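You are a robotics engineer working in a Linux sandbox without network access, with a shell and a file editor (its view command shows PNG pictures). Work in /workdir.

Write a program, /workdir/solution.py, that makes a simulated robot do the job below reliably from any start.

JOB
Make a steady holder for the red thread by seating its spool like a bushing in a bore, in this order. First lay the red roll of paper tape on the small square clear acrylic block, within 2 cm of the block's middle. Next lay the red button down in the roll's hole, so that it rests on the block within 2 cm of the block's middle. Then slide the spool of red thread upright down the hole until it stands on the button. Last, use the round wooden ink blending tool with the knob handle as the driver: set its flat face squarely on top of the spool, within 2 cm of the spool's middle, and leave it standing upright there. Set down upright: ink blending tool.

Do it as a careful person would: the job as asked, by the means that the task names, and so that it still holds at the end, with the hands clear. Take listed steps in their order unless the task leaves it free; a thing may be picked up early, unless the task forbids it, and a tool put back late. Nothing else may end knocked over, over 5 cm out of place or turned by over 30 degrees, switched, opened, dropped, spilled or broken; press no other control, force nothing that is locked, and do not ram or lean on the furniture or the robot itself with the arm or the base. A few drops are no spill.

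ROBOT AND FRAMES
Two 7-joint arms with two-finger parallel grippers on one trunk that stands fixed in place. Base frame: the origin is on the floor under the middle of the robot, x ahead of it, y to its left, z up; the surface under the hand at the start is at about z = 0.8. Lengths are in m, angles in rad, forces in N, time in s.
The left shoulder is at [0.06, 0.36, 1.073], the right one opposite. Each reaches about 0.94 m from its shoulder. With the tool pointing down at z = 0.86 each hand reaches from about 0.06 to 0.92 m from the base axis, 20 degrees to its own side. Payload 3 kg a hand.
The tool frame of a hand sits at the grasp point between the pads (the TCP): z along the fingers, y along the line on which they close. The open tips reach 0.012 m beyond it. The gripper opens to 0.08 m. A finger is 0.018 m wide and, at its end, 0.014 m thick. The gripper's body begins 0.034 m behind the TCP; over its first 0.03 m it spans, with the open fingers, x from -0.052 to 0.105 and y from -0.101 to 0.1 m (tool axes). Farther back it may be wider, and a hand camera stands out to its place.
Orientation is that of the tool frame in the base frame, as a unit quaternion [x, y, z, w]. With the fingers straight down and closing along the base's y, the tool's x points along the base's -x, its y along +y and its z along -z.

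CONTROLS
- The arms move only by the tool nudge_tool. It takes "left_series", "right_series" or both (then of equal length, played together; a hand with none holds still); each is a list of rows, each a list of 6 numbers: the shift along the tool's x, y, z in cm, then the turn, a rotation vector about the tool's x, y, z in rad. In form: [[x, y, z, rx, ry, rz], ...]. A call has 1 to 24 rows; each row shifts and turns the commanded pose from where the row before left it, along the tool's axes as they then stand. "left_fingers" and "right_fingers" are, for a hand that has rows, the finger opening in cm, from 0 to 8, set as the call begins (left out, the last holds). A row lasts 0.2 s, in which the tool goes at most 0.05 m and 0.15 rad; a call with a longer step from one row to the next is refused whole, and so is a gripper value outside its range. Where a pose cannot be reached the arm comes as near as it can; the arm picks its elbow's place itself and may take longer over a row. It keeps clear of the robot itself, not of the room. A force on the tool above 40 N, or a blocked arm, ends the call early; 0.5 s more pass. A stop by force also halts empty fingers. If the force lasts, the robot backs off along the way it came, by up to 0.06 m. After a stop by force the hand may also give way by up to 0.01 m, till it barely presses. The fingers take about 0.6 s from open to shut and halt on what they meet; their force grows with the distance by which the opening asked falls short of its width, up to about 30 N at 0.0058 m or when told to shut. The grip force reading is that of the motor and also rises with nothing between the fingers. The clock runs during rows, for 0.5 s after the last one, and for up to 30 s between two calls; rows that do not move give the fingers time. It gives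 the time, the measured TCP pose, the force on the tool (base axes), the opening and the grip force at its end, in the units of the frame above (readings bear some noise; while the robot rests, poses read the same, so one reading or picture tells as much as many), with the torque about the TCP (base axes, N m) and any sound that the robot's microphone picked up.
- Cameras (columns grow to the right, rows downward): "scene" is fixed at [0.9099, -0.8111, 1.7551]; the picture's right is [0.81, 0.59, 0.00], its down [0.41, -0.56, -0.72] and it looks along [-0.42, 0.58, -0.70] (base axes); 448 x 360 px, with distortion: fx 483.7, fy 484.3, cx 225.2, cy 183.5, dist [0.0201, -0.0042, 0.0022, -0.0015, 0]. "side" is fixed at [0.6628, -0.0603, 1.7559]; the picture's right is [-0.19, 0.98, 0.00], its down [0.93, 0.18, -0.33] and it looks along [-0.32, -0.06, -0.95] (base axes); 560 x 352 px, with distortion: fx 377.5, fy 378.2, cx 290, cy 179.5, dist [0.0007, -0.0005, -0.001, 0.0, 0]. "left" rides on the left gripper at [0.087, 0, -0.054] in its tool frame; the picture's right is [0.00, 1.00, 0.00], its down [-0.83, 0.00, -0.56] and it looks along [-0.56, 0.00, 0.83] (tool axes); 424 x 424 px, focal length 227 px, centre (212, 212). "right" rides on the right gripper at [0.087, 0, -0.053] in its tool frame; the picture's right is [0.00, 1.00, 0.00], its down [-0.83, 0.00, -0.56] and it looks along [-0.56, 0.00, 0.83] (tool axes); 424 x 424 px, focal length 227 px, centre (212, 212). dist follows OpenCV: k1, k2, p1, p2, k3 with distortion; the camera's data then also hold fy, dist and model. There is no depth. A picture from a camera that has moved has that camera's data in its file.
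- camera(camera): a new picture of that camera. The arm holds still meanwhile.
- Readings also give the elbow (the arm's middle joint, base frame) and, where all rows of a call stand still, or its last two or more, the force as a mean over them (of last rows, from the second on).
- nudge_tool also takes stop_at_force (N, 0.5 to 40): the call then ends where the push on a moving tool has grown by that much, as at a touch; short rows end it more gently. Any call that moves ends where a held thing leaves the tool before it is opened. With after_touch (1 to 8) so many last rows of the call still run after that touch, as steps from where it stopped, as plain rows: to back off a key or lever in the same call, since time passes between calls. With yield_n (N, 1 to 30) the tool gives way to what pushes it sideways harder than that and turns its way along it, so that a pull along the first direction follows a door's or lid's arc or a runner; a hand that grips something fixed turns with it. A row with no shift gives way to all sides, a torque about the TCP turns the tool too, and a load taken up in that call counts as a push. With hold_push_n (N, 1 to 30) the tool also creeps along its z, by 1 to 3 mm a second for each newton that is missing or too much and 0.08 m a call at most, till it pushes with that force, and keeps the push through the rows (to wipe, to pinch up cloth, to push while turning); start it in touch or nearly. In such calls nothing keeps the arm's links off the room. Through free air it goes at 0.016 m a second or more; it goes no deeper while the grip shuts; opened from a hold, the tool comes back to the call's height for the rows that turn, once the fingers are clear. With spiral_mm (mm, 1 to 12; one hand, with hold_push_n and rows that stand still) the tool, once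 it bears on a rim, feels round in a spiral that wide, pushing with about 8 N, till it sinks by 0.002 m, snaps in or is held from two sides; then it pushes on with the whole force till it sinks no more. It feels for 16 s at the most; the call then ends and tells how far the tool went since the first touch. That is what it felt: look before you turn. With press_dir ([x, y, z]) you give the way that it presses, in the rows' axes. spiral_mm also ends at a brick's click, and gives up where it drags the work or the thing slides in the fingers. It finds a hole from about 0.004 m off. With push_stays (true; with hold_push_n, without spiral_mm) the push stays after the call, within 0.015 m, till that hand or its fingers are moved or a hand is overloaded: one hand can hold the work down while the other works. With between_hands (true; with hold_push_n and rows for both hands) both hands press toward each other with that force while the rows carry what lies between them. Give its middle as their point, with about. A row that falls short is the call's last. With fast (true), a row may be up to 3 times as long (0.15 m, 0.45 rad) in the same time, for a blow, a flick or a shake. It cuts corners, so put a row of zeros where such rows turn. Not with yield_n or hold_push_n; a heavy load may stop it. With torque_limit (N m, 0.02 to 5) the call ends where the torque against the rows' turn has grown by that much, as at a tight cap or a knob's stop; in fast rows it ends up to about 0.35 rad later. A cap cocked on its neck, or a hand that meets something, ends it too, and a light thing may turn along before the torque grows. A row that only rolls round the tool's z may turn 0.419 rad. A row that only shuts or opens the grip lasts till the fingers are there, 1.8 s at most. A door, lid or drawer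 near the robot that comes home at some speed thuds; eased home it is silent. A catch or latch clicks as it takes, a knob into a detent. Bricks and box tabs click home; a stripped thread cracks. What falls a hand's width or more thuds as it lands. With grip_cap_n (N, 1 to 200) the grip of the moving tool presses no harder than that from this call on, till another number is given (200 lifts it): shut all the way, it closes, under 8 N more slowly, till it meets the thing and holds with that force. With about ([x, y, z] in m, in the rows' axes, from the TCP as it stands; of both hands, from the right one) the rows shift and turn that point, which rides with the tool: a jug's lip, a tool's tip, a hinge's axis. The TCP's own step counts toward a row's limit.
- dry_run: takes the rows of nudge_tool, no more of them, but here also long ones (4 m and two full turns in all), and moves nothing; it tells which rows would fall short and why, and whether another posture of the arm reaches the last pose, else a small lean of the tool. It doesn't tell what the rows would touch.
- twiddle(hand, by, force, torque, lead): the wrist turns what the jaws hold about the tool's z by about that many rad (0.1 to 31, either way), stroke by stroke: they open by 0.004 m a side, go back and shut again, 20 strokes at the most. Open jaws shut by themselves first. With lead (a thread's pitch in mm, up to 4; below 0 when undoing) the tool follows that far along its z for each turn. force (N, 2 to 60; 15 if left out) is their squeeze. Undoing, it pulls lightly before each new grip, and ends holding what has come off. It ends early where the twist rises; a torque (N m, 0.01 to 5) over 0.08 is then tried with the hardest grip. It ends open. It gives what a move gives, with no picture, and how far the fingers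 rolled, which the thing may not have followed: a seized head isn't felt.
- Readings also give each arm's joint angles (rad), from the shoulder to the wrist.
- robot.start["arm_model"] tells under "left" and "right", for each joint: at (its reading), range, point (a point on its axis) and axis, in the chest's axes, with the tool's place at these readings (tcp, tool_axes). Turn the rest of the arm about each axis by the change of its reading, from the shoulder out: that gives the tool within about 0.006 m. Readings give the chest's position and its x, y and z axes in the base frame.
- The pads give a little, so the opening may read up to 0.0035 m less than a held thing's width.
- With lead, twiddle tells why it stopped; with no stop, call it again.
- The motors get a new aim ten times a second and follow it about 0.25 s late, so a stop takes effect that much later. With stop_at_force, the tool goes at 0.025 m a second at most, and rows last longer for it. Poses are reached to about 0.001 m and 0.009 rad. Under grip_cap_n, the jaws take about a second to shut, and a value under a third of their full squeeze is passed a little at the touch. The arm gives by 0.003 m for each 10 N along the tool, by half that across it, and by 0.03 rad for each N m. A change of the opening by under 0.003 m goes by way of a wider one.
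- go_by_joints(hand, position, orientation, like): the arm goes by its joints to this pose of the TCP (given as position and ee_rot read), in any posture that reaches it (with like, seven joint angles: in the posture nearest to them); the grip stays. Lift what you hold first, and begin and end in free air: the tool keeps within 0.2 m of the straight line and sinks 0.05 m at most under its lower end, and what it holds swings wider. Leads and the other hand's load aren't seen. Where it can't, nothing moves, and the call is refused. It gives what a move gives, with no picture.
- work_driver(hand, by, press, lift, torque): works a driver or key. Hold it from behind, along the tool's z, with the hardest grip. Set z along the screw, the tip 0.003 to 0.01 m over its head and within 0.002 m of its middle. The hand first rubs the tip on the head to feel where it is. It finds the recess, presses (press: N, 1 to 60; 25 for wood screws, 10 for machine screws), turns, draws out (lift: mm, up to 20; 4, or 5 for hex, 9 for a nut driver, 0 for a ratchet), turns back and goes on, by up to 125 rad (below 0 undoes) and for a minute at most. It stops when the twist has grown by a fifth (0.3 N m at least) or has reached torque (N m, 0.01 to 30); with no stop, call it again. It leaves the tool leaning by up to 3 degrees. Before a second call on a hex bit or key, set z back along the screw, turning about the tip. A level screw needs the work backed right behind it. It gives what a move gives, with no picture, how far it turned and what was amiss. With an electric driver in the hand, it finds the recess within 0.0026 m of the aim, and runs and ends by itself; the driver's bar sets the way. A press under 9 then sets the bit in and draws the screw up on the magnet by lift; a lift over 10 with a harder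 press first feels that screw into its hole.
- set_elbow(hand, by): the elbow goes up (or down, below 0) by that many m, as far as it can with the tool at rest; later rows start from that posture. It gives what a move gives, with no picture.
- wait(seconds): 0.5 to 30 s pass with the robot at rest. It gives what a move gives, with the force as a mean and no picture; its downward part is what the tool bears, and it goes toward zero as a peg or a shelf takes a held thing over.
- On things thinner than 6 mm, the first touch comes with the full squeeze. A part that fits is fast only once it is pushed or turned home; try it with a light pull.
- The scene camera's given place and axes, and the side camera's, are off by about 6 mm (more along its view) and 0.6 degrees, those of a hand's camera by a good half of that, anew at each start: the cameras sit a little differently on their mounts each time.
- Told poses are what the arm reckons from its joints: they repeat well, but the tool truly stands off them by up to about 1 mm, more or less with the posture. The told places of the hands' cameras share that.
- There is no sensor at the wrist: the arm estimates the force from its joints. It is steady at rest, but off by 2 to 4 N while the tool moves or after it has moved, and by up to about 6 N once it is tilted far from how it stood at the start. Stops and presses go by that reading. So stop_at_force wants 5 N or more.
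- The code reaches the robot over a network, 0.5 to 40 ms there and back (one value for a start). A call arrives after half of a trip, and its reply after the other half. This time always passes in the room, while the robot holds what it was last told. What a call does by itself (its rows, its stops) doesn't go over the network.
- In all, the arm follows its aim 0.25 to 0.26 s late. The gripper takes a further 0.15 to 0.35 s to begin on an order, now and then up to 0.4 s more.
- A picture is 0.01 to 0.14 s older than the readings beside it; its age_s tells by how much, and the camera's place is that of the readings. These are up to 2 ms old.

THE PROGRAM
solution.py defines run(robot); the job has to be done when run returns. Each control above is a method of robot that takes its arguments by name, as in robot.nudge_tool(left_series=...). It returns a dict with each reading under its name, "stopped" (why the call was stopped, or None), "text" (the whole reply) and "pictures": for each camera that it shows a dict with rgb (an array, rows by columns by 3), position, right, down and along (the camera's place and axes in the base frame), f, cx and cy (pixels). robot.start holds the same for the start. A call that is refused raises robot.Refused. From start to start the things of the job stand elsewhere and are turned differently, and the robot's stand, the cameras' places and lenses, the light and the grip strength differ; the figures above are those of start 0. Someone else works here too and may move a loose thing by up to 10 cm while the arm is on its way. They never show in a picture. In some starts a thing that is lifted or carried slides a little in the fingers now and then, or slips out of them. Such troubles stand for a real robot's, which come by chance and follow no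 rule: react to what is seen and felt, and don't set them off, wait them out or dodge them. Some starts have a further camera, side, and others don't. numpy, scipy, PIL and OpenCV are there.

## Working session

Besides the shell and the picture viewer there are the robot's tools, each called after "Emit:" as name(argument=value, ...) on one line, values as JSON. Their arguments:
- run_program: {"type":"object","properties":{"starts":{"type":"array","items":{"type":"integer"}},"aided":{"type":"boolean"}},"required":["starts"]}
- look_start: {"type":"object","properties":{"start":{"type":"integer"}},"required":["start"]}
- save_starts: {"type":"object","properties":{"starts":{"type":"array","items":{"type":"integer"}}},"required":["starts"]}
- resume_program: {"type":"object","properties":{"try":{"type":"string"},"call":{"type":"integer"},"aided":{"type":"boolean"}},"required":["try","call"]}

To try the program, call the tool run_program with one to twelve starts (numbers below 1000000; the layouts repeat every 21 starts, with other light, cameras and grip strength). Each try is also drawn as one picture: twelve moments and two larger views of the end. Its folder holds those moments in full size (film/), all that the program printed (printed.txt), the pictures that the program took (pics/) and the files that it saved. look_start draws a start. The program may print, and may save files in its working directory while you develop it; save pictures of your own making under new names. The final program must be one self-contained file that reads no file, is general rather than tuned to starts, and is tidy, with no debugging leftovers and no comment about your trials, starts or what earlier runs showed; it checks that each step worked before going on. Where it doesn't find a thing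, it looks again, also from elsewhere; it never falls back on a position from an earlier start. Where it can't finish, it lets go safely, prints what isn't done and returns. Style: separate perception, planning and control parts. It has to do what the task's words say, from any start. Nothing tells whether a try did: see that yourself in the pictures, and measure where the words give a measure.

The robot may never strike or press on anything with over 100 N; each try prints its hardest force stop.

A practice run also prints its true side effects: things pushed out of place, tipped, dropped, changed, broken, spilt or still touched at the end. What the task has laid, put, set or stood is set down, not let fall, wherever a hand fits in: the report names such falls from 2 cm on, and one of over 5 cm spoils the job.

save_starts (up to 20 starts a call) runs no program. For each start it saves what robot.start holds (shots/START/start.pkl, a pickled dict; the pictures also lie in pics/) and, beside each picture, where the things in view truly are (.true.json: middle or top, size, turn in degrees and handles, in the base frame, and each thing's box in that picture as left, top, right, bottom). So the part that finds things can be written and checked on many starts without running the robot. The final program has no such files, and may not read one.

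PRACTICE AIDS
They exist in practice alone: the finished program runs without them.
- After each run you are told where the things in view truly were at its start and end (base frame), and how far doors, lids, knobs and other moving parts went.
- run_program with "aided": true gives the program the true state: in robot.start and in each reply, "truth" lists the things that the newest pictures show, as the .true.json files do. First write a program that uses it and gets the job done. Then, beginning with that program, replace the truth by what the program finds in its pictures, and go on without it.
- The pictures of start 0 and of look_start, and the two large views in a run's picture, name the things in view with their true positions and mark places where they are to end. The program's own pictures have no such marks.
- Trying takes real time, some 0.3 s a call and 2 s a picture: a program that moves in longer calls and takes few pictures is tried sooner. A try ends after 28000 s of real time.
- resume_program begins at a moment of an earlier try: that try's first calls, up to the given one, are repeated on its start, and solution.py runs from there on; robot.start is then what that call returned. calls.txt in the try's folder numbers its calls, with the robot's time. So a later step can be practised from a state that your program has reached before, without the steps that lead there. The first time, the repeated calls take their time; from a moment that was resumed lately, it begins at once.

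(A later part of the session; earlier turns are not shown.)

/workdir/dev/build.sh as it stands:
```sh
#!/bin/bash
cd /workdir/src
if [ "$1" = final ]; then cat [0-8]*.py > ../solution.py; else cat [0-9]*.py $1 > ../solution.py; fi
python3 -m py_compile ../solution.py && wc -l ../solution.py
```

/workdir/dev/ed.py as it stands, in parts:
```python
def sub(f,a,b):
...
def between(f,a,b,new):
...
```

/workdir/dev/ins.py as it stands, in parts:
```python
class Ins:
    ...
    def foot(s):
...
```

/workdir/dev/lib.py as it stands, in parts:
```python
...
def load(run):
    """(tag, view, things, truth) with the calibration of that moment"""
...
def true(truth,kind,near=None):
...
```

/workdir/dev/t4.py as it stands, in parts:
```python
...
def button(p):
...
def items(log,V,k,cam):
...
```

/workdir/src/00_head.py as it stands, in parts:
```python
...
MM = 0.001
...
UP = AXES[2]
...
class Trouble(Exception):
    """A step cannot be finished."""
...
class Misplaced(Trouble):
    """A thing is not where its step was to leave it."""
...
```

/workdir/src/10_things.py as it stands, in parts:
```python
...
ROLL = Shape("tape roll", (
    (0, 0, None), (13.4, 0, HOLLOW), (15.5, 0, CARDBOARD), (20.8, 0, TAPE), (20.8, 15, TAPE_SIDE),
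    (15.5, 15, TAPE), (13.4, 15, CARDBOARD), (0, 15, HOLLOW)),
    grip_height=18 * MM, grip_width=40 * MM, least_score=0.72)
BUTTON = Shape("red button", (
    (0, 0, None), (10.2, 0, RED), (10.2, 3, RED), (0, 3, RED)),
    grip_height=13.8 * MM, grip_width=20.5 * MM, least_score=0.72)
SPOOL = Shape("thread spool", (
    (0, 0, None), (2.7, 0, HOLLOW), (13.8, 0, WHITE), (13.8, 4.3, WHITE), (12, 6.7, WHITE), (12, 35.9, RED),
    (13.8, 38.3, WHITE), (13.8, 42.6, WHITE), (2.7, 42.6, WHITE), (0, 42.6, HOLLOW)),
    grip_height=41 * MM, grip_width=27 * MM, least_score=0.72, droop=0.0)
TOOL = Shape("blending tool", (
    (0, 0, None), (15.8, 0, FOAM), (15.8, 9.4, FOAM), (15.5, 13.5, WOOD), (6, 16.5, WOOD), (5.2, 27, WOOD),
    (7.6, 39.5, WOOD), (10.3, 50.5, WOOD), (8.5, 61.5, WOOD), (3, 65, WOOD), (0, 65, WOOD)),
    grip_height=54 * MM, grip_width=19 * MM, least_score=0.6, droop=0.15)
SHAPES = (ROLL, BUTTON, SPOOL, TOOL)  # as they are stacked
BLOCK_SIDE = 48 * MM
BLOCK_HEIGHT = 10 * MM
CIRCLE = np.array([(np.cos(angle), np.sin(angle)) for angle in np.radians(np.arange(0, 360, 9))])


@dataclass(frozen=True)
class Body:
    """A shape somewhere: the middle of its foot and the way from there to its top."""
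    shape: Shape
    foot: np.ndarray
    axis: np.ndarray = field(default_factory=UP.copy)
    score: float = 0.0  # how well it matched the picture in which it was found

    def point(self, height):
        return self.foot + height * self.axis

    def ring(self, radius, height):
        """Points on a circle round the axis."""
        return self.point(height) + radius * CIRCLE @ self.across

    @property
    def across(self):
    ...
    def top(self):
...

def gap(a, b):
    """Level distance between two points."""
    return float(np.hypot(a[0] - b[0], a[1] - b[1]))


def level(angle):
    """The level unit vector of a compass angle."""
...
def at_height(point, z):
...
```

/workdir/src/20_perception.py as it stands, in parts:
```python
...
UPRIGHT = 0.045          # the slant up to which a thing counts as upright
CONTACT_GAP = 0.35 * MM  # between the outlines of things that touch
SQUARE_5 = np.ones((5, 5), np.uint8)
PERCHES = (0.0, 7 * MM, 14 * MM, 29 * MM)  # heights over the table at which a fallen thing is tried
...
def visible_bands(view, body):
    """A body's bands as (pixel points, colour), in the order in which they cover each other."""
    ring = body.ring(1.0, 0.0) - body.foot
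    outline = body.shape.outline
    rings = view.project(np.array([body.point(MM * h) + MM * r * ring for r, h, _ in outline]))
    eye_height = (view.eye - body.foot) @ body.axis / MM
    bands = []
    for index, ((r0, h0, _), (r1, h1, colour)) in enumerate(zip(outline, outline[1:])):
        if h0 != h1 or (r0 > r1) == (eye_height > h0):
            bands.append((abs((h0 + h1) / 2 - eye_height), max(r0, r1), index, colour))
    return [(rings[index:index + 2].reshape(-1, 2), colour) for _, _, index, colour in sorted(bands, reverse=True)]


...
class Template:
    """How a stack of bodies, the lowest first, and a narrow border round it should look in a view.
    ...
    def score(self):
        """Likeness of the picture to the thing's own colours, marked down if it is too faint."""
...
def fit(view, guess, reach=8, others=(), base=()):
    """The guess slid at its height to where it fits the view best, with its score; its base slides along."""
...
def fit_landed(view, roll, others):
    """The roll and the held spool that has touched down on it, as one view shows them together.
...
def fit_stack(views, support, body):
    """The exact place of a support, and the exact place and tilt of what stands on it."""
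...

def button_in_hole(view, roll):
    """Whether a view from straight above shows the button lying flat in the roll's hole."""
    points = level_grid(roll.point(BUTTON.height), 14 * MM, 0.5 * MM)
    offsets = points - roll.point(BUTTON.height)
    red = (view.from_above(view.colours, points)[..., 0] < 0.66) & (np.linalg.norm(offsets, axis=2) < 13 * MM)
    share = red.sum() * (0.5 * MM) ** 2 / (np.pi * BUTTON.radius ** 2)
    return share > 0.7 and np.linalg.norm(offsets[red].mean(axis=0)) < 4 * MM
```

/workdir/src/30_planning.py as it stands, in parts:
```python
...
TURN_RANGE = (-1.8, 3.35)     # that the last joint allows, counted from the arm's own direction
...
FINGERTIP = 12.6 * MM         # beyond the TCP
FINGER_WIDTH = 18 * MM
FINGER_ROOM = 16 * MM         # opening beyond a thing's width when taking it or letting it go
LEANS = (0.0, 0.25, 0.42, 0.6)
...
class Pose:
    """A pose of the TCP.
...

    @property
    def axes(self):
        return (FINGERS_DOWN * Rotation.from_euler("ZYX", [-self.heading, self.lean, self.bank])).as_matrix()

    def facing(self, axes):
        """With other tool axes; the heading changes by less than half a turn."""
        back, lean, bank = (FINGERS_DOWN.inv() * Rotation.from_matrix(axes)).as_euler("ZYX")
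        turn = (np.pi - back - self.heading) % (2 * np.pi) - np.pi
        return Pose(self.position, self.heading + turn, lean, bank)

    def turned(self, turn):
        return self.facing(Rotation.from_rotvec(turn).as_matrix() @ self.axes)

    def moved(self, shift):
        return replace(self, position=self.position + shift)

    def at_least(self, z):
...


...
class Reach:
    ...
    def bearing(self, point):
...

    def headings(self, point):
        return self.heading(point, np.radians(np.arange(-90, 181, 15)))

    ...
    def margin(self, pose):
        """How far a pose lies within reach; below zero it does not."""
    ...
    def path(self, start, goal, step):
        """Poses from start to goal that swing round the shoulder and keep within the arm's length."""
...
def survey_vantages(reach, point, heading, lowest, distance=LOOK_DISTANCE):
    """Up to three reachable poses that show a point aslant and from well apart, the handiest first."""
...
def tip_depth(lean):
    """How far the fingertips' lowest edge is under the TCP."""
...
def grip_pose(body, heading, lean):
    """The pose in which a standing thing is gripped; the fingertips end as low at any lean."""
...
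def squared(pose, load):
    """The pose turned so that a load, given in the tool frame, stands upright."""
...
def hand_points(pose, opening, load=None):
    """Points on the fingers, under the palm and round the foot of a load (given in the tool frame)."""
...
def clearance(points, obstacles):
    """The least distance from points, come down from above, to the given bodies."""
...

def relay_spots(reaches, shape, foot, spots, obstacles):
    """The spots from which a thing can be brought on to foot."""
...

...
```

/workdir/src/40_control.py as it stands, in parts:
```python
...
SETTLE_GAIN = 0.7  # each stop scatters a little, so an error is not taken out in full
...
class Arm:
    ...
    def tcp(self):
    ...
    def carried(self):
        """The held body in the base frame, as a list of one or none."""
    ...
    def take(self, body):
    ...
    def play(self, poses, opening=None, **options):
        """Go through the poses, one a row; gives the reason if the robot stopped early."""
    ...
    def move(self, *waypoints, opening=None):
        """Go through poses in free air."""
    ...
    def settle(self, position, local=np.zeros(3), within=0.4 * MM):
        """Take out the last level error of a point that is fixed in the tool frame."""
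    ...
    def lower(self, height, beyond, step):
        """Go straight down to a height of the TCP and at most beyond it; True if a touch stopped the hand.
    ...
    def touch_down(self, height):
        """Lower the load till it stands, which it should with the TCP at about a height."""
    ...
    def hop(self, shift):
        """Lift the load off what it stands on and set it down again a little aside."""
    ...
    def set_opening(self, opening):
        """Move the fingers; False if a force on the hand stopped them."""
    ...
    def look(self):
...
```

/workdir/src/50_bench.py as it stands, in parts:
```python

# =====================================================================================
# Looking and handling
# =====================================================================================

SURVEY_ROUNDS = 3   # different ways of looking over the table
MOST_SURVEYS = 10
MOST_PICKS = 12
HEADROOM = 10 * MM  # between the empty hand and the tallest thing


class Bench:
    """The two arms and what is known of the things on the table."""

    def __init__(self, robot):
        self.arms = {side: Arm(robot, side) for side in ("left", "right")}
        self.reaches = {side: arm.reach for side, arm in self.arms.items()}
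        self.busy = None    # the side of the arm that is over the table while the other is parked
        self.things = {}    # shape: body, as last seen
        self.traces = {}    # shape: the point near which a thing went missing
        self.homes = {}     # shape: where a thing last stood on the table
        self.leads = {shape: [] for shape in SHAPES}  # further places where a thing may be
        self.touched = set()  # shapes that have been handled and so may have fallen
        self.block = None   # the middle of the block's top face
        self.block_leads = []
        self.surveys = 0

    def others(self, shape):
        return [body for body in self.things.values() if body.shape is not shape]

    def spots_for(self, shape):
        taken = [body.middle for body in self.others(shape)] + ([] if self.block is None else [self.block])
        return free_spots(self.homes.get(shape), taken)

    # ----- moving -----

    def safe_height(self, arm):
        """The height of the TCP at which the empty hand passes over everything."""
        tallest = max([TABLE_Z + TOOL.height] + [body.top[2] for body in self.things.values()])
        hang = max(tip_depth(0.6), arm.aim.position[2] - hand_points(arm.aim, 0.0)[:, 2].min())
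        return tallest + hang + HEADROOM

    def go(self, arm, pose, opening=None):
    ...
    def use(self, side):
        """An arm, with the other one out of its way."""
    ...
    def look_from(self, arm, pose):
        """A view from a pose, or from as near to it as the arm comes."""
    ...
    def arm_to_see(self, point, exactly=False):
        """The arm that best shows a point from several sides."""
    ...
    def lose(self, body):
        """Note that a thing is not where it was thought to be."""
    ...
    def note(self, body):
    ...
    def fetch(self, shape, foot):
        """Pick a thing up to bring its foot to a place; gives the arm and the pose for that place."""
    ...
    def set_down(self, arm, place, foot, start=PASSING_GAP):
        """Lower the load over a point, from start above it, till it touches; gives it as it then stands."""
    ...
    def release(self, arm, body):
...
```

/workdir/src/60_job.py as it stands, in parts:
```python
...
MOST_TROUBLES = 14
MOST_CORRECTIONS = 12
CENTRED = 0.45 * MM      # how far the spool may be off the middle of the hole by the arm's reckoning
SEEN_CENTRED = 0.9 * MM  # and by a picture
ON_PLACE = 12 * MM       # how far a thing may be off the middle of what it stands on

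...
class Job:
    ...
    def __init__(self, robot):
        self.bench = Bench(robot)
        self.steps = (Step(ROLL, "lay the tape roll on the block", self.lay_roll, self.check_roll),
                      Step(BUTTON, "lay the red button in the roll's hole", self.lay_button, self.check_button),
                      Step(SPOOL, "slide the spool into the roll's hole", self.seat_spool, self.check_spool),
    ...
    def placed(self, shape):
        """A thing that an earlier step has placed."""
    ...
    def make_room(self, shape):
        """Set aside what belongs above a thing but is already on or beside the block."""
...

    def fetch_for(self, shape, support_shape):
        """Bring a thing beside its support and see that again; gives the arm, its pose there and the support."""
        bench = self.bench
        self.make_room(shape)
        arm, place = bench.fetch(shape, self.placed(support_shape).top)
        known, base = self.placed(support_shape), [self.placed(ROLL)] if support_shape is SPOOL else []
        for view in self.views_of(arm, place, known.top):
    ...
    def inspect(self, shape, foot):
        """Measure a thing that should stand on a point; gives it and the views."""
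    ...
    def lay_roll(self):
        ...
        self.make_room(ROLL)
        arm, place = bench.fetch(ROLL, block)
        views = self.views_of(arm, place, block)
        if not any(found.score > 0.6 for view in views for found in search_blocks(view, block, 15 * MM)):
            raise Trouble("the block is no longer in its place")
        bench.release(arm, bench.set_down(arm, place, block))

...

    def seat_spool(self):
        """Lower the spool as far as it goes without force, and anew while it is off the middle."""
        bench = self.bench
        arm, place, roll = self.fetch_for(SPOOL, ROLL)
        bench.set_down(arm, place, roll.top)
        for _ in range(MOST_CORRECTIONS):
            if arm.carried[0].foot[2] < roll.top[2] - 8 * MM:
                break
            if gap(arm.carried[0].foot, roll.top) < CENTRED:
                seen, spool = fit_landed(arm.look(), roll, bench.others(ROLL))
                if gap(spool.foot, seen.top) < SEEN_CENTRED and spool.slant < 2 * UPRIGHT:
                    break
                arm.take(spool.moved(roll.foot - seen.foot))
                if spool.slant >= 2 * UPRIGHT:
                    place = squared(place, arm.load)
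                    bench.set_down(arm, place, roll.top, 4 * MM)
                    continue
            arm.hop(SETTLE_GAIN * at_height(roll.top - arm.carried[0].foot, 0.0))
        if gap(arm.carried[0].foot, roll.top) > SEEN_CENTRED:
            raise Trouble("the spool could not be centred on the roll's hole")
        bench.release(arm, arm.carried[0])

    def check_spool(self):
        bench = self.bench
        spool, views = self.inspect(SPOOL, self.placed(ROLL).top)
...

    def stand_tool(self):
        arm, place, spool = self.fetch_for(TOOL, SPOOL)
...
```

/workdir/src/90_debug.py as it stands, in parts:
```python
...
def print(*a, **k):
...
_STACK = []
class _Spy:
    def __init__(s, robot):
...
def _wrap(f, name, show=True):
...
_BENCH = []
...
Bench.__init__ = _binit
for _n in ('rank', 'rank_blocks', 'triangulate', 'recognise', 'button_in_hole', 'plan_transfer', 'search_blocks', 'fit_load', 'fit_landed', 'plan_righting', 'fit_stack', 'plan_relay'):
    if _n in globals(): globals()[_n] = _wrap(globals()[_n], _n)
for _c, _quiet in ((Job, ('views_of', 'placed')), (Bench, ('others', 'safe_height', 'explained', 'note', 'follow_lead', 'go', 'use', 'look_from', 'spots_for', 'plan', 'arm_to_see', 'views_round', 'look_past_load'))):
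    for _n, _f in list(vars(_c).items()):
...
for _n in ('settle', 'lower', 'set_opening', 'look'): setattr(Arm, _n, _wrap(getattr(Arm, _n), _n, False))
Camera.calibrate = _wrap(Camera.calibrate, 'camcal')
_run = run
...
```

```bash
cd /workdir; ls shots | tr '\n' ' '; python3 - <<'E'
import json,glob,numpy as np
seen={}
for d in sorted(glob.glob('shots/*'),key=lambda s:int(s.split('/')[1])):
    n=int(d.split('/')[1])
    if n%21 in seen: continue
    T={}
    for f in glob.glob(d+'/**/*.true.json',recursive=True):
        j=json.load(open(f)); L=j if isinstance(j,list) else j.get('things',j)
        for t in L: T[(t['name'],tuple(t['centre']))]=t
    seen[n%21]=T
    b=[np.array(k[1]) for k in T if k[0]=='small acrylic block']
    if not b: print(n,'no block'); continue
    b=b[0]
    print(n,b[:2],' '.join(f"{k[0].split()[-1]}{((np.array(k[1])-b)[:2]*1000).round().astype(int).tolist()}" for k in T if k[0] in('ink blending tool','thread spool') or (np.hypot(*(np.array(k[1])-b)[:2])<0.11 and np.hypot(*(np.array(k[1])-b)[:2])>0.005)))
E
cat dev/ed.py; cat dev/brief.sh
```

```text
0 1 10 11 12 13 14 15 16 17 18 19 2 20 21 22 23 24 25 26 27 28 29 3 30 31 32 33 34 35 36 37 38 39 4 5 6 7 8 9 0 [ 0.662 -0.058] spool[-219, 213] tool[-296, 195]
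1 [ 0.712 -0.058] spool[-147, 159] tool[-282, 158] snowflake[15, 10] snowflake[72, -26]
2 [ 0.712 -0.108] spool[-134, 127] tool[-248, 167]
3 [ 0.712 -0.008] spool[-124, 361] tool[-250, 58] snowflake[15, 11] snowflake[72, -26] panel[56, 3] pad[62, -3] snowflake[57, 41]
4 [ 0.712 -0.058] spool[-179, 331] tool[-233, 136] snowflake[15, 11] panel[56, 3] pad[62, -3] snowflake[72, -26] snowflake[57, 41]
5 [ 0.612 -0.058] spool[-145, 434] tool[-171, -22] snowflake[15, 10] snowflake[72, -26]
6 [ 0.612 -0.058] spool[-250, 349] tool[-223, 247] snowflake[72, -26] pad[62, -3] panel[56, 3] snowflake[15, 11] snowflake[57, 41]
7 [0.862 0.042] spool[-235, 170] tool[-326, 46]
8 [ 0.612 -0.008] spool[-168, 76] tool[-231, -57] snowflake[57, 41] snowflake[15, 11] panel[56, 3]
9 [ 0.612 -0.108] spool[-213, 191] tool[-296, 218] snowflake[57, 41]
10 [ 0.612 -0.008] spool[-199, 175] tool[-192, 328] snowflake[15, 11] snowflake[72, -26] panel[56, 3] pad[62, -3] snowflake[57, 41]
11 [ 0.662 -0.008] spool[-192, 350] tool[-163, 279] snowflake[72, -26]
12 [ 0.612 -0.058] spool[-260, 212] tool[-138, 354]
13 [ 0.712 -0.058] spool[-235, 405] tool[-263, 208] snowflake[15, 10] panel[56, 3] pad[62, -3] snowflake[57, 41] snowflake[72, -26]
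14 [ 0.612 -0.008] spool[-116, 70] tool[-229, 76] snowflake[57, 41] snowflake[15, 11] panel[56, 3] pad[62, -3] snowflake[72, -26]
15 [ 0.612 -0.058] spool[-119, 28] tool[-231, 29] snowflake[57, 41] snowflake[15, 10]
16 [ 0.712 -0.008] spool[-114, 417] tool[-229, 148] snowflake[15, 10] panel[56, 3] snowflake[72, -26] pad[62, -3] snowflake[57, 41]
17 [ 0.612 -0.058] spool[-259, 204] tool[-186, 281] snowflake[15, 10] snowflake[72, -26] panel[56, 3] pad[62, -3] snowflake[57, 41]
18 [ 0.662 -0.058] spool[-258, 221] tool[-291, -78] snowflake[15, 10] snowflake[72, -26] panel[56, 3]
19 [ 0.662 -0.058] spool[-117, 109] tool[-329, -3]
20 [ 0.662 -0.058] spool[-196, 315] tool[-287, 100] snowflake[15, 10]
def sub(f,a,b):
    f='/workdir/src/'+f; s=open(f).read(); assert s.count(a)==1,(f,a,s.count(a)); open(f,'w').write(s.replace(a,b))
def between(f,a,b,new):
    f='/workdir/src/'+f; s=open(f).read(); i=s.index(a); j=s.index(b,i) if b else len(s); open(f,'w').write(s[:i]+new+s[j:])
T,P,L,C,B,J,D='10_things.py','20_perception.py','30_planning.py','40_control.py','50_bench.py','60_job.py','90_debug.py'
#!/bin/bash
# brief.sh run [from pattern] [n]
grep -v '^    [0-9]' /workdir/runs/$1/debug.txt | grep -v -E '> (whereabouts|fetch|measure|bring|let_go|release|search_blocks|camcal|calibrate|survey|inspect|leads_in|lose|recover|put_back|plan_transfer|rank_blocks)' | cut -c1-170 | awk -v p="${2:-.}" '$0~p{f=1} f' | head -${3:-60}
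```

```bash
cd /workdir/dev; cp -r ../src src_v5; python3 - <<'E'
from ed import *
# ---- things
sub(T,'''    score: float = 0.0  # how well it matched the picture in which it was found
''','''    score: float = 0.0  # how well it matched the picture in which it was found
    sunk: float = 0.0   # how much of it is down in a hole
''')
sub(T,'''BLOCK_SIDE = 48 * MM
''','''FACET = np.pi / 5  # the roll has ten flat sides, outside and in
BLOCK_SIDE = 48 * MM
''')
sub(T,'''    @property
    def lying(self):''','''    @property
    def way(self):
        """The compass angle toward which it leans."""
        return float(np.arctan2(self.axis[1], self.axis[0]))

    @property
    def crest(self):
        """The highest point on the edge of its top."""
        return self.top + self.shape.radius * (np.sin(self.slant) * UP - np.cos(self.slant) * level(self.way))

    @property
    def lying(self):''')
sub(T,'''def gap(a, b):''','''def seated(roll):
    """The spool as it stands on the button in a roll."""
    return Body(SPOOL, roll.point(BUTTON.height + CONTACT_GAP), score=1.0, sunk=ROLL.height - BUTTON.height)


def entered(roll, way):
    """The spool as it leans in a roll with the edge of its lower flange on the button."""
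    axis = np.sin(ENTRY_SLANT) * level(way) + np.cos(ENTRY_SLANT) * UP
    return Body(SPOOL, roll.top - 1.2 * MM * level(way) - ENTRY_DEPTH * UP, axis, score=1.0)


def gap(a, b):''')
sub(T,'''BLOCK_HEIGHT = 10 * MM
''','''BLOCK_HEIGHT = 10 * MM
CONTACT_GAP = 0.35 * MM  # between the outlines of things that touch
ENTRY_SLANT = 0.55       # toward a flat side of the roll's hole, at which the spool's flange passes
ENTRY_DEPTH = 4.3 * MM   # of the middle of its foot under the rim
''')
sub(P,'''CONTACT_GAP = 0.35 * MM  # between the outlines of things that touch
''','')
sub(P,'''    outline = body.shape.outline
    rings =''','''    outline = [(r, max(h, body.sunk / MM), colour) for r, h, colour in body.shape.outline]
    rings =''')
sub(P,'''def button_in_hole(''','''def fit_holder(views, roll, spool, others):
    """The roll and the spool in its hole, which have slid together; the spool's score is that of both."""
    for view in views:
        found = fit(view, spool, 14, others, [roll])
        roll, spool = roll.moved(found.foot - spool.foot), found
    roll, spool = fit_stack(views, roll, spool)
    return roll, replace(spool, score=float(np.mean([Template(view, [roll, spool], others).score() for view in views])))


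def flat_side(angles, widths):
    """The compass angle of a flat side of the roll, from its widths along several compass angles."""
    def misfit(corner):
        return np.std(np.array(widths) / np.cos((np.array(angles) - corner + FACET / 2) % FACET - FACET / 2))
    return min(np.linspace(0, FACET, 72, endpoint=False), key=misfit) + FACET / 2


def button_in_hole(''')
# ---- planning
sub(L,'''    def headings(self, point):''','''    def heading_along(self, point, way):
        """The heading for a compass angle, counted so that it lies in the last joint's range if it can."""
        turn = (self.spin * (way - self.bearing(point)) - TURN_RANGE[0]) % (2 * np.pi) + TURN_RANGE[0]
        return self.heading(point, turn)

    def headings(self, point):''')
sub(L,'''def relay_spots(''','''def homeward(point):
    """The compass angle from a point to the robot."""
    return float(np.arctan2(-point[1], -point[0]))


def entry_way(roll, flat, obstacles):
    """The flat side toward which the spool is to lean: that nearest to the robot with room for the hand."""
    def cost(way):
        pose = grip_pose(entered(roll, way), way, 0.0)
        room = clearance(hand_points(pose, SPOOL.grip_width + FINGER_ROOM), obstacles)
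        return max(0, 12 * MM - room) / (3 * MM) - np.cos(way - homeward(roll.foot))
    return min(flat + FACET * np.arange(10), key=cost)


def fingertips_on(point, heading, lean):
    """The pose with the middle of the fingertips on a point or, if the hand leans, their lowest edge."""
    pose = Pose(point, heading, lean)
    return pose.moved(-pose.axes @ np.array([-FINGER_WIDTH / 2 if lean else 0.0, 0.0, FINGERTIP]))


def plan_press(reaches, point, way):
    """The side of the arm that best presses down round a point, and its least lean toward a compass angle."""
    for lean in LEANS:
        margins = {side: reach.margin(fingertips_on(point, reach.heading_along(point, way), lean))
                   for side, reach in reaches.items()}
        side = max(margins, key=margins.get)
        if margins[side] > 25 * MM:
            return side, lean
    raise Trouble(f"no arm can press on {point.round(3)}")


def relay_spots(''')
# ---- control
sub(C,'''    @property
    def wound_up(self):''','''    @property
    def force(self):
        return np.array(self.readings[self.side + "_contact_force"])

    @property
    def tip_height(self):
        """The height of the fingertips' lowest edge."""
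        return self.tcp[2] - tip_depth(self.aim.lean)

    @property
    def wound_up(self):''')
open('/workdir/src/'+C,'a').write('''

class Press:
    """A steady push straight down with a hand that touches something.

    The arm gives under the load, also sideways, so its aim is led by the readings in small steps.
    """

    STIFFNESS = 3200.0  # N/m, no less than the arm's
    MOST_SINK = 2.5 * MM

    def __init__(self, arm, force):
        self.arm, self.force = arm, force
        self.spot = arm.tcp  # over which the hand is to stay
        self.unloaded = arm.aim

    @property
    def full(self):
        return self.arm.force[2] > 0.88 * self.force

    def step(self, shift=np.zeros(3)):
        arm = self.arm
        sink = np.clip((self.force - arm.force[2]) / self.STIFFNESS, -self.MOST_SINK, self.MOST_SINK)
        goal = arm.aim.moved(shift + 0.3 * at_height(self.spot - arm.tcp, 0.0) - sink * UP)
        self.spot = self.spot + shift
        if arm.play(arm.reach.path(arm.aim, goal, 1 * MM) + [goal] * 2):
            self.spot = arm.tcp

    def build_up(self, lowest, shift=np.zeros(3)):
        """Step till the push is full; False if the fingertips get under a height first."""
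        for _ in range(20):
            if self.full or self.arm.tip_height < lowest:
                break
            self.step(shift)
        return self.full

    def ease(self):
        """Take the push off with the hand staying where it is."""
        goal = replace(self.unloaded, position=self.arm.tcp + 0.5 * MM * UP)
        self.arm.play(self.arm.reach.path(self.arm.aim, goal, 3 * MM) + [goal] * 2)
''')
# ---- job
sub(J,'''        arm, place = bench.fetch(ROLL, block)
''','''        spot = block + ROLL_LEAD * level(homeward(block))
        arm, place = bench.fetch(ROLL, spot)
''')
sub(J,"bench.release(arm, bench.set_down(arm, place, block))","bench.release(arm, bench.set_down(arm, place, spot))")
sub(J,'''ON_PLACE = 12''','''ROLL_LEAD = 5 * MM       # off the block's middle, since the roll creeps back while the spool is pressed in
ON_PLACE = 12''')
sub(J,'''    def fetch_for(self, shape, support_shape):
        """Bring a thing beside its support and see that again; gives the arm, its pose there and the support."""
        bench = self.bench
        self.make_room(shape)
        arm, place = bench.fetch(shape, self.placed(support_shape).top)
''','''    def fetch_for(self, shape, support_shape, way=None):
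        """Bring a thing beside its support and see that again; gives the arm, its pose there and the support."""
        bench = self.bench
        self.make_room(shape)
        arm, place = bench.fetch(shape, self.placed(support_shape).top)
        if way is not None:
            place = replace(place, heading=arm.reach.heading_along(place.position, way))
''')
between(J,'    def seat_spool(self):','    def stand_tool(self):','''    def seat_spool(self):
        """The hole is a little tighter than the spool's flange, which enters aslant and is pressed upright."""
        fitter = self.fitter
        if not fitter.entered:
            way = fitter.feel_roll(self.placed(ROLL))
            arm, place, roll = self.fetch_for(SPOOL, ROLL, way)
            if not fitter.enter(arm, place, roll):
                return
        fitter.press_in()

    def check_spool(self):
        bench = self.bench
        if self.fitter.entered:
            roll, spool = self.fitter.locate()
        else:
            spool, views = self.inspect(SPOOL, self.placed(ROLL).top)
            roll, spool = fit_stack(views, self.placed(ROLL), spool)
            bench.note(roll)
            bench.note(spool)
        if gap(spool.foot, roll.foot) > 1.2 * MM or spool.slant > UPRIGHT:
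            raise Misplaced(SPOOL, "does not stand upright in the middle of the roll's hole")
        self.spool_gap = spool.foot[2] - seated(roll).foot[2]

''')
sub(J,'''        self.bench = Bench(robot)
''','''        self.bench = Bench(robot)
        self.fitter = Fitter(self.bench)
''')
between(J,'MOST_CORRECTIONS = 12','ROLL_LEAD =','')
open('/workdir/src/55_fitter.py','w').write('''

# =====================================================================================
# Fitting the spool into the roll
# =====================================================================================

MOST_CORRECTIONS = 12
CENTRED = 0.45 * MM      # how far the spool may be off the middle of the hole by the arm's reckoning
SEEN_CENTRED = 0.9 * MM  # and by a picture
WEDGE_FORCE = 14.0
RIGHTING_FORCE = 33.0
HOME_FORCE = 28.0
STROKE_STEP = 1.3 * MM
MOST_CREEP = 16 * MM     # of the roll on the block in one stroke
STRADDLE = 31 * MM       # the opening at which the fingertips pass the spool and land on the roll's rim


class Fitter:
    """Tips the spool's flange into the roll's hole, presses the spool upright and then home."""

    def __init__(self, bench):
        self.bench = bench
        self.side, self.lean = None, 0.0  # of the hand that presses
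        self.way = 0.0                    # the compass angle toward which the spool leans as it enters
        self.rim = None                   # the height of the roll's top as that hand feels it

    @property
    def entered(self):
        """Whether the spool's flange was last seen in the roll's hole."""
        roll, spool = map(self.bench.things.get, (ROLL, SPOOL))
        return bool(roll and spool and gap(spool.foot, roll.foot) < 5 * MM
                    and roll.foot[2] < spool.foot[2] < roll.top[2] - 2 * MM)

    def touch(self, point, opening, over):
        """Bring the fingertips down on a point from a height over it; gives the arm."""
        arm = self.bench.use(self.side)
        pose = fingertips_on(point, arm.reach.heading_along(point, self.way), self.lean)
        self.bench.go(arm, pose.moved(over * UP), opening)
        arm.settle(pose.position, within=0.6 * MM)
        if not arm.lower(pose.position[2], beyond=7 * MM, step=1.2 * MM):
            self.draw_back(arm)
            raise Trouble(f"the fingertips found nothing at {point.round(3)}")
        return arm

    def draw_back(self, arm):
        arm.move(arm.aim.at_least(self.bench.safe_height(arm)))

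    def feel_roll(self, roll):
        """Feel how high the roll's rim is and how its flat sides lie; gives the way for the spool to lean."""
        bench = self.bench
        self.way = homeward(roll.foot)
        self.side, self.lean = plan_press(bench.reaches, seated(roll).top, self.way)
        arm = self.touch(roll.top, STRADDLE, 6 * MM)
        self.rim = arm.tip_height
        opening = ROLL.grip_width + 9 * MM
        arm.play([arm.aim.moved(3 * MM * UP)] * 2)
        arm.set_opening(opening)
        angles, widths = arm.aim.heading + FACET / 3 * np.array([0, 1, -1]), []
        for heading in angles:
            arm.move(grip_pose(roll, heading, self.lean), opening=opening)
            arm.set_opening(0.0)
            widths.append(arm.opening)
            arm.set_opening(opening)
        self.draw_back(arm)
        if np.abs(np.array(widths) - ROLL.grip_width).max() > 3 * MM:
            raise Misplaced(ROLL, "is no longer in its place")
        self.way = entry_way(roll, flat_side(angles + np.pi / 2, widths), [body for body in bench.others(ROLL)
                                                                         if body.shape is TOOL])
        return self.way

    def centre(self, arm, place, roll):
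        """Lower the spool upright on the hole, and anew while it is off the middle; gives the hand's turn."""
        bench = self.bench
        bench.set_down(arm, place, roll.top)
        for _ in range(MOST_CORRECTIONS):
            if gap(arm.carried[0].foot, roll.top) < CENTRED:
                seen, spool = fit_landed(arm.look(), roll, bench.others(ROLL))
                arm.take(spool.moved(roll.foot - seen.foot))
                if gap(spool.foot, seen.top) < SEEN_CENTRED and spool.slant < 2 * UPRIGHT:
                    return place
                if spool.slant >= 2 * UPRIGHT:
                    place = squared(place, arm.load)
                    bench.set_down(arm, place, roll.top, 4 * MM)
                    continue
            arm.hop(SETTLE_GAIN * at_height(roll.top - arm.carried[0].foot, 0.0))
        raise Trouble("the spool could not be centred on the roll's hole")

    def hold_over(self, arm, pose, foot):
        """Lift the load clear of the roll and bring its foot over a point; gives the TCP's height to set it there."""
        pose = replace(pose, position=foot - pose.axes @ arm.load.foot)
        arm.move(arm.aim.moved(16 * MM * UP), pose.moved(16 * MM * UP))
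        arm.settle(foot, arm.load.foot)
        return pose.position[2]

    def enter(self, arm, place, roll):
        """Leave the held spool leaning in the hole; if it will not enter, upright on it, and give False."""
        bench = self.bench
        for aside in (0.0, FACET / 4, -FACET / 4):
            place = self.centre(arm, place, roll)
            spool = entered(roll, self.way + aside)
            arm.touch_down(self.hold_over(arm, place.turned(aside * UP).turned(spool.tilt), spool.foot))
            if arm.carried[0].foot[2] > spool.foot[2] + 1.2 * MM:
                press = Press(arm, WEDGE_FORCE)
                press.build_up(roll.top[2])
                press.ease()
            if arm.carried[0].foot[2] < spool.foot[2] + 1.2 * MM:
                bench.release(arm, spool)
                return True
            self.hold_over(arm, place, roll.top)
        self.centre(arm, place, roll)
        bench.release(arm, arm.carried[0])
        return False

    def locate(self):
        """Measure the roll and the spool in it."""
        bench = self.bench
        roll, spool = bench.things[ROLL], bench.things[SPOOL]
        others = [body for body in bench.others(SPOOL) if body.shape is TOOL]
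        arm = bench.arm_to_see(spool.foot, exactly=True)
        poses = survey_vantages(arm.reach, spool.top, arm.aim.heading, bench.safe_height(arm))
        roll, spool = fit_holder([bench.look_from(arm, pose) for pose in poses[:2]], roll, spool, others)
        if spool.score < SPOOL.least_score:
            bench.lose(spool)
            raise Misplaced(ROLL, "does not have the spool in its hole")
        for body in (roll, Body(BUTTON, roll.foot, score=1.0), spool):
            bench.note(body)
        return roll, spool

    def stroke_upright(self, roll, spool):
        """Press on the leaning spool's crest and draw it over till the spool gives and sinks."""
        back = -level(spool.way)
        home = self.rim + seated(roll).top[2] - roll.top[2]
        arm = self.touch(spool.crest - 4 * MM * back, 0.0, 5 * MM)
        start, swing = arm.tcp, SPOOL.height * np.sin(spool.slant)
        press = Press(arm, RIGHTING_FORCE)
        press.build_up(home, 0.5 * MM * back)
        while (press.spot - start) @ back < swing + MOST_CREEP and arm.tip_height > home + 0.8 * MM:
            press.step(STROKE_STEP * back if press.full else 0.3 * STROKE_STEP * back)
        sunk = arm.tip_height < home + 1.5 * MM
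        press.ease()
        self.draw_back(arm)
        roll = roll.moved(back * max(0.0, (arm.tcp - start) @ back - swing))
        self.bench.note(roll)
        self.bench.note(seated(roll) if sunk else entered(roll, spool.way).turned(-0.4 * spool.tilt))

    def press_on(self, point, opening, over):
        """Press down on a point; gives the height of the fingertips under the load."""
        arm = self.touch(point, opening, over)
        press = Press(arm, HOME_FORCE)
        press.build_up(point[2] - 6 * MM)
        height = arm.tip_height
        press.ease()
        self.draw_back(arm)
        return height

    def press_in(self):
        """Bring the leaning spool upright, press it onto the button and the roll back onto the block."""
        roll, spool = self.locate()
        if spool.slant > 0.17:
            self.stroke_upright(roll, spool)
            roll, spool = self.locate()
        if spool.slant <= 0.17:
            self.press_on(spool.top, 0.0, 5 * MM)
            self.press_on(at_height(spool.top, roll.top[2]), STRADDLE, 6 * MM)
            self.bench.note(seated(roll))
''')
sub(D,'''        return r
    def camera(s, camera):''','''        if 'seat_spool' in _STACK and _STACK[-1] in ('step', 'ease', 'lower', 'let_go', 'draw_back', 'set_opening') and not {'fetch_for'} & set(_STACK):
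            a = _BENCH[0].arms[side]; tip = r[side+'_position'][2] - tip_depth(a.aim.lean)
            print(f"  ## {s.n} {'/'.join(_STACK[-2:])} xy {np.round(np.array(r[side+'_position'][:2])*1000,1)} tip {tip*1000:.1f} F {r[side+'_contact_force']} w {r[side+'_width']*1000:.1f}", _state(r.get('truth')), (r['stopped'] or '')[25:60])
        return r
    def camera(s, camera):''')
sub(D,"class _Spy:",'''def _state(tr):
    r, s, b = (next((t for t in tr or [] if t['name'] == n), None) for n in ('red paper tape roll', 'thread spool', 'small acrylic block'))
    if not r: return 'unseen'
    out = f"roll {(np.array(r['centre'])*1000).astype(int).tolist()} y{r['yaw']:.0f} t{r['tilt']}"
    if s and gap(s['centre'], r['centre']) < 0.05:
        a = np.radians(s['tilt']); out += f" spool {((np.array(s['centre'])-r['centre'])*1000).round().astype(int).tolist()} t{s['tilt']} foot {s['centre'][2]*1000-21.45*np.cos(a)-829:.1f}"
    return out
class _Spy:''')
sub(D,"'fit_stack', 'plan_relay')","'fit_holder', 'flat_side', 'plan_press', 'entry_way')")
sub(D,"((Job, ('views_of', 'placed')),","((Job, ('views_of', 'placed')), (Fitter, ()),")
sub(D,"Camera.calibrate = ","for _n in ('step', 'ease'): setattr(Press, _n, _wrap(getattr(Press, _n), _n, False))\nCamera.calibrate = ")
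E
./build.sh; cat > seat.sh <<'E'
#!/bin/bash
# seat.sh run
grep -v '^    [0-9]' /workdir/runs/$1*/debug.txt | awk '/check_button/{f=1} f' | grep -v -E '> (whereabouts|fetch|measure|bring|let_go|release|search_blocks|camcal|calibrate|survey|inspect|leads_in|lose|put_back|plan_transfer|draw_back|touch|hold_over|set_down|reach_down|grasp|triangulate|recognise|make_room|confirm)|TRUE btn' | sed 's/  ## //; s/stroke_upright/SU/; s/thread spool/sp/g; s/tape roll/roll/g' | cut -c1-${2:-150}
E
chmod +x seat.sh
```

```text
2108 ../solution.py
```

Emit:
run_program(starts=[131], aided=true)

```text
start 131: the program ran to its end; ended at 1348 s after 682 calls; force stops 0; side effects: spool red tipped; picture: runs/061_start131/film.png
truly, at the start (base frame, m): red paper tape roll middle [0.449, -0.205, 0.807], turned 91.0 degrees; small acrylic block middle [0.612, -0.058, 0.809], turned -75.0 degrees; button middle [0.493, -0.133, 0.802], turned 178.0 degrees; thread spool middle [0.467, 0.376, 0.821], turned -129.0 degrees; ink blending tool middle [0.441, -0.08, 0.832], turned 130.0 degrees; large acrylic block middle [0.555, 0.225, 0.806], turned -82.0 degrees; white background card middle [0.57, 0.35, 0.8], turned -94.0 degrees; button middle [0.455, -0.25, 0.802], turned -90.0 degrees; cream note card middle [0.655, 0.225, 0.8], turned -87.0 degrees; medium silver snowflake middle [0.627, -0.048, 0.804], turned -88.0 degrees; white card panel middle [0.668, -0.055, 0.804], turned -129.0 degrees; large silver snowflake middle [0.684, -0.084, 0.804], turned -33.0 degrees; grid paper pad middle [0.674, -0.061, 0.802], turned -90.0 degrees; noel stamp middle [0.735, 0.32, 0.813], turned -100.0 degrees; small silver snowflake middle [0.669, -0.017,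 0.804], turned -67.0 degrees; blue ink pad lid middle [0.755, 0.225, 0.812], turned -95.0 degrees
truly, at the end (base frame, m): red paper tape roll middle [0.643, -0.051, 0.822], turned 162.0 degrees; small acrylic block middle [0.624, -0.058, 0.809], turned -74.0 degrees; button middle [0.641, -0.052, 0.816], turned -62.0 degrees; thread spool middle [0.612, -0.051, 0.834], turned -92.0 degrees; ink blending tool middle [0.441, -0.08, 0.832], turned 130.0 degrees; fine-tip glue bottle middle [0.455, -0.45, 0.812], turned -90.0 degrees; art brush middle [0.515, 0.57, 0.805], turned -88.0 degrees; die press crank middle [0.647, -0.695, 0.926], turned to 0.0 degrees (shut 0.0, open 1440.0); glue nozzle middle [0.495, -0.45, 0.812], turned -90.0 degrees; medium snowflake die middle [0.545, -0.575, 0.8], turned -90.0 degrees; gold glitter card middle [0.545, -0.68, 0.8], turned -86.0 degrees; teal pen cap middle [0.529, -0.47, 0.806], turned 92.0 degrees; red square card middle [0.545, -0.785, 0.8], turned -93.0 degrees; silver pen cap middle [0.569, -0.474, 0.806], turned 95.0 degrees; teal sparkle pen middle [0.527, -0.415, 0.806], turned 92.0 degrees; gold pen cap middle [0.608, -0.477, 0.806], turned 98.0 degrees
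truly, parts that move: third advent drawer slides from 0 (shut) to 92 (open) mm: 0 at the start, 0 to 0 on the way, 0 at the end; second advent drawer slides from 0 (shut) to 92 (open) mm: 0 at the start, 0 to 0 on the way, 0 at the end; star punch button slides from 0 (shut) to 8 (open) mm: -0 at the start, -0 to -0 on the way, -0 at the end; die press bed slides from 0 (shut) to 220 (open) mm: 0 at the start, 0 to 0 on the way, 0 at the end; roller yoke slides from 0 (shut) to 4 (open) mm: -0 at the start, -0 to -0 on the way, -0 at the end; seventh advent drawer slides from 0 (shut) to 92 (open) mm: 0 at the start, 0 to 0 on the way, 0 at the end; die press crank turns from 0 (shut) to 1440 (open) degrees: 0 at the start, 0 to 0 on the way, 0 at the end
Trouble: the fingertips found nothing at [ 0.614 -0.06   0.868]
Trouble: the tape roll does not have the spool in its hole
Trouble: the tape roll does not have the spool in its hole
Trouble: the tape roll does not stand where it was set
Trouble: the tape roll could not be picked up
Trouble: the tape roll is nowhere to be seen
Trouble: the small acrylic block is nowhere to be seen
Trouble: the tape roll is nowhere to be seen
Trouble: the small acrylic block is nowhere to be seen
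Trouble: the small acrylic block is nowhere to be seen
Trouble: the tape roll is nowhere to be seen
Trouble: the small acrylic block is nowhere to be seen
Trouble: the tape roll is nowhere to be seen
Trouble: the small acrylic block is nowhere to be seen
Not done: lay the tape roll on the block
Not done: lay the red button in the roll's hole
Not done: slide the spool into the roll's hole
Not done: stand the blending tool on the spool
cpu 143
```

```bash
cd /workdir; dev/seat.sh 061 | head -70
```

```text
  > check_button None 
  > plan_press [right, 0.0] 
90 touch/lower xy [609.1 -56.8] tip 828.8 F [1.8, 0.5, 2.2] w 31.0 roll [609, -58, 822] y155 t0 and): the force on the tool changed
92 feel_roll/set_opening xy [609.3 -57.1] tip 831.8 F [0.4, 0.1, 2.6] w 49.0 roll [609, -58, 822] y155 t0 
94 feel_roll/set_opening xy [611.  -56.5] tip 819.1 F [-1.1, 1.5, 3.1] w 41.0 roll [610, -56, 822] y155 t0 
95 feel_roll/set_opening xy [611.  -56.5] tip 819.1 F [-0.8, 1.6, 3.0] w 49.0 roll [610, -56, 822] y155 t0 
97 feel_roll/set_opening xy [611.  -56.7] tip 818.9 F [0.6, 1.2, 1.4] w 39.8 roll [610, -57, 822] y155 t0 
98 feel_roll/set_opening xy [611.  -56.7] tip 818.9 F [0.6, 0.2, 1.7] w 48.7 roll [610, -57, 822] y155 t0 
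100 feel_roll/set_opening xy [611.2 -56.8] tip 818.9 F [-0.2, 1.4, 2.7] w 40.3 roll [610, -56, 822] y155 t0 
101 feel_roll/set_opening xy [611.2 -56.8] tip 818.9 F [0.1, 1.6, 3.0] w 49.4 roll [610, -56, 822] y155 t0 
102 feel_roll/draw_back xy [610.8 -56.9] tip 877.7 F [1.0, 1.5, 2.5] w 49.4 roll [610, -56, 822] y155 t0 
  > flat_side 0.5061454830783556 
  > entry_way 3.01941960595019 
  > feel_roll 3.01941960595019 
      TRUE roll [ 0.61  -0.056  0.822] 0
      TRUE spool [ 0.551 -0.049  0.85 ] 0
  HAND sp true-believed (tool mm) [ 0.2  0.2 -0.6] tilt 0
134 set_down/lower xy [610.6 -55.6] tip 857.0 F [-0.1, -0.8, -0.2] w 26.9 roll [610, -57, 822] y155 t0 spool [1, 1, 29] t0 foot 0.5 and): the force on
136 centre/lower xy [609.9 -56.1] tip 856.6 F [-0.1, -0.1, 1.3] w 26.9 roll [610, -57, 822] y155 t0 spool [0, 0, 28] t0 foot -0.5 nd): the force on th
      TRUE roll [ 0.61  -0.057  0.822] 0
      TRUE spool [ 0.61  -0.057  0.85 ] 0
  HAND sp true-believed (tool mm) [ 0.   1.  -0.4] tilt 0
  > fit_landed [roll[611.0, -56.2, 813.6]s0.94, sp[610.8, -56.0, 829.0]ax[-0.001, -0.008, 1.0]s0.98] 
  > centre pose[609.4, -57.2, 869.6]h-3.26l0.00 
141 enter/lower xy [590.6 -54.7] tip 848.3 F [0.3, -1.1, 0.8] w 26.9 roll [610, -57, 822] y155 t0 spool [-9, 1, 26] t31 foot 0.6 and): the force on th
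142 enter/lower xy [590.2 -54.2] tip 848.2 F [0.9, -0.5, 1.1] w 26.9 roll [609, -57, 822] y155 t0 spool [-8, 1, 25] t32 foot -0.2 nd): the force on th
143 enter/step xy [590.5 -54.4] tip 847.8 F [-0.8, -1.2, 5.8] w 26.9 roll [610, -57, 822] y155 t0 spool [-9, 1, 25] t32 foot -0.2 
144 enter/step xy [590.3 -54.7] tip 847.3 F [-1.8, 0.5, 9.3] w 26.9 roll [610, -58, 821] y155 t1 spool [-9, 1, 26] t32 foot -0.2 
145 enter/step xy [589.5 -54.5] tip 846.3 F [-2.5, 0.0, 10.3] w 26.9 roll [611, -58, 821] y155 t0 spool [-10, 1, 25] t35 foot -0.6 
146 enter/step xy [589.2 -54.6] tip 845.3 F [-2.0, -0.2, 10.4] w 26.9 roll [612, -58, 821] y155 t0 spool [-10, 1, 25] t37 foot -0.1 
147 enter/step xy [590.2 -55. ] tip 844.0 F [-2.6, -0.6, 9.8] w 26.9 roll [614, -59, 821] y155 t0 spool [-11, 2, 24] t40 foot -0.4 
148 enter/step xy [589.9 -54.7] tip 842.1 F [-2.3, -1.0, 8.7] w 26.9 roll [616, -59, 822] y154 t0 spool [-12, 2, 22] t45 foot -0.2 
149 enter/step xy [590.7 -53.9] tip 839.1 F [-0.4, -1.8, 6.4] w 26.9 roll [620, -58, 822] y154 t0 spool [-14, 2, 21] t51 foot 0.5 
150 enter/step xy [590.6 -54. ] tip 835.9 F [-0.8, -0.8, 5.7] w 26.6 roll [622, -59, 822] y154 t0 spool [-15, 2, 20] t57 foot 1.3 
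151 enter/step xy [590.5 -53.4] tip 832.9 F [-0.4, -0.5, 4.9] w 26.6 roll [624, -59, 822] y154 t0 spool [-16, 3, 18] t63 foot 1.3 
152 enter/step xy [589.9 -54. ] tip 831.0 F [-1.4, 0.4, 6.6] w 26.6 roll [624, -59, 822] y154 t1 spool [-16, 2, 17] t66 foot 1.3 
153 enter/step xy [590.  -54.1] tip 829.4 F [-0.9, -0.5, 6.9] w 26.6 roll [625, -59, 822] y154 t0 spool [-17, 2, 17] t70 foot 2.7 
154 enter/step xy [590.2 -53.8] tip 827.6 F [-0.6, -1.7, 6.0] w 26.6 roll [625, -59, 822] y154 t0 spool [-16, 2, 16] t74 foot 3.1 
155 enter/ease xy [590.4 -52.9] tip 827.8 F [-0.1, -1.4, 2.1] w 26.6 roll [625, -58, 822] y155 t0 spool [-16, 2, 17] t74 foot 4.1 
156 let_go/set_opening xy [590.4 -52.1] tip 827.2 F [0.5, -0.2, -0.7] w 42.7 roll [626, -58, 822] y155 t0 
157 release/let_go xy [590.8 -52.2] tip 874.4 F [0.6, -0.6, -0.2] w 42.7 roll [626, -58, 822] y155 t0 
  > enter True 
      TRUE roll [ 0.626 -0.058  0.822] 0
      TRUE block [ 0.618 -0.059  0.809] 0
      TRUE spool [ 0.568 -0.051  0.825] 180
  > fit_holder [roll[625.9, -57.3, 813.6]s0.94, sp[627.2, -57.4, 824.7]ax[-0.497, -0.094, 0.862]s0.74] 
  > locate [roll[625.9, -57.3, 813.6]s0.94, sp[627.2, -57.4, 824.7]ax[-0.497, -0.094, 0.862]s0.74] 
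169 touch/lower xy [614.1 -60.2] tip 860.4 F [0.6, 1.1, 1.7] w 0.0 roll [626, -58, 822] y155 t0 
170 touch/draw_back xy [614.1 -60. ] tip 879.6 F [0.7, 0.1, 2.2] w 0.0 roll [626, -58, 822] y155 t0 
  !! touch the fingertips found nothing at [ 0.614 -0.06   0.868]
  !! SU the fingertips found nothing at [ 0.614 -0.06   0.868]
  !! press_in the fingertips found nothing at [ 0.614 -0.06   0.868]
  !! seat_spool the fingertips found nothing at [ 0.614 -0.06   0.868]
  !! go_on the fingertips found nothing at [ 0.614 -0.06   0.868]
Trouble: the fingertips found nothing at [ 0.614 -0.06   0.868]
  > take_stock None 
  > fit_holder [roll[625.8, -58.4, 813.6]s0.94, sp[627.3, -56.7, 822.2]ax[-0.478, -0.071, 0.875]s0.68] 
  !! locate the roll does not have the spool in its hole
  !! press_in the roll does not have the spool in its hole
  !! seat_spool the roll does not have the spool in its hole
  !! go_on the roll does not have the spool in its hole
Trouble: the roll does not have the spool in its hole
  > take_stock None 
  > check_roll None 
  > button_in_hole True 
  > check_button None 
  > plan_press [right, 0.0] 
187 touch/lower xy [626.2 -58.2] tip 828.9 F [0.8, 0.7, 4.1] w 30.7 roll [625, -58, 822] y155 t0 hand): the force on the tool change
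189 feel_roll/set_opening xy [626.1 -58.1] tip 831.4 F [-0.1, 0.9, 3.2] w 48.7 roll [625, -58, 822] y155 t0 
191 feel_roll/set_opening xy [626.3 -56.3] tip 820.2 F [-0.3, 0.0, 1.8] w 41.0 roll [626, -56, 822] y155 t0 
```

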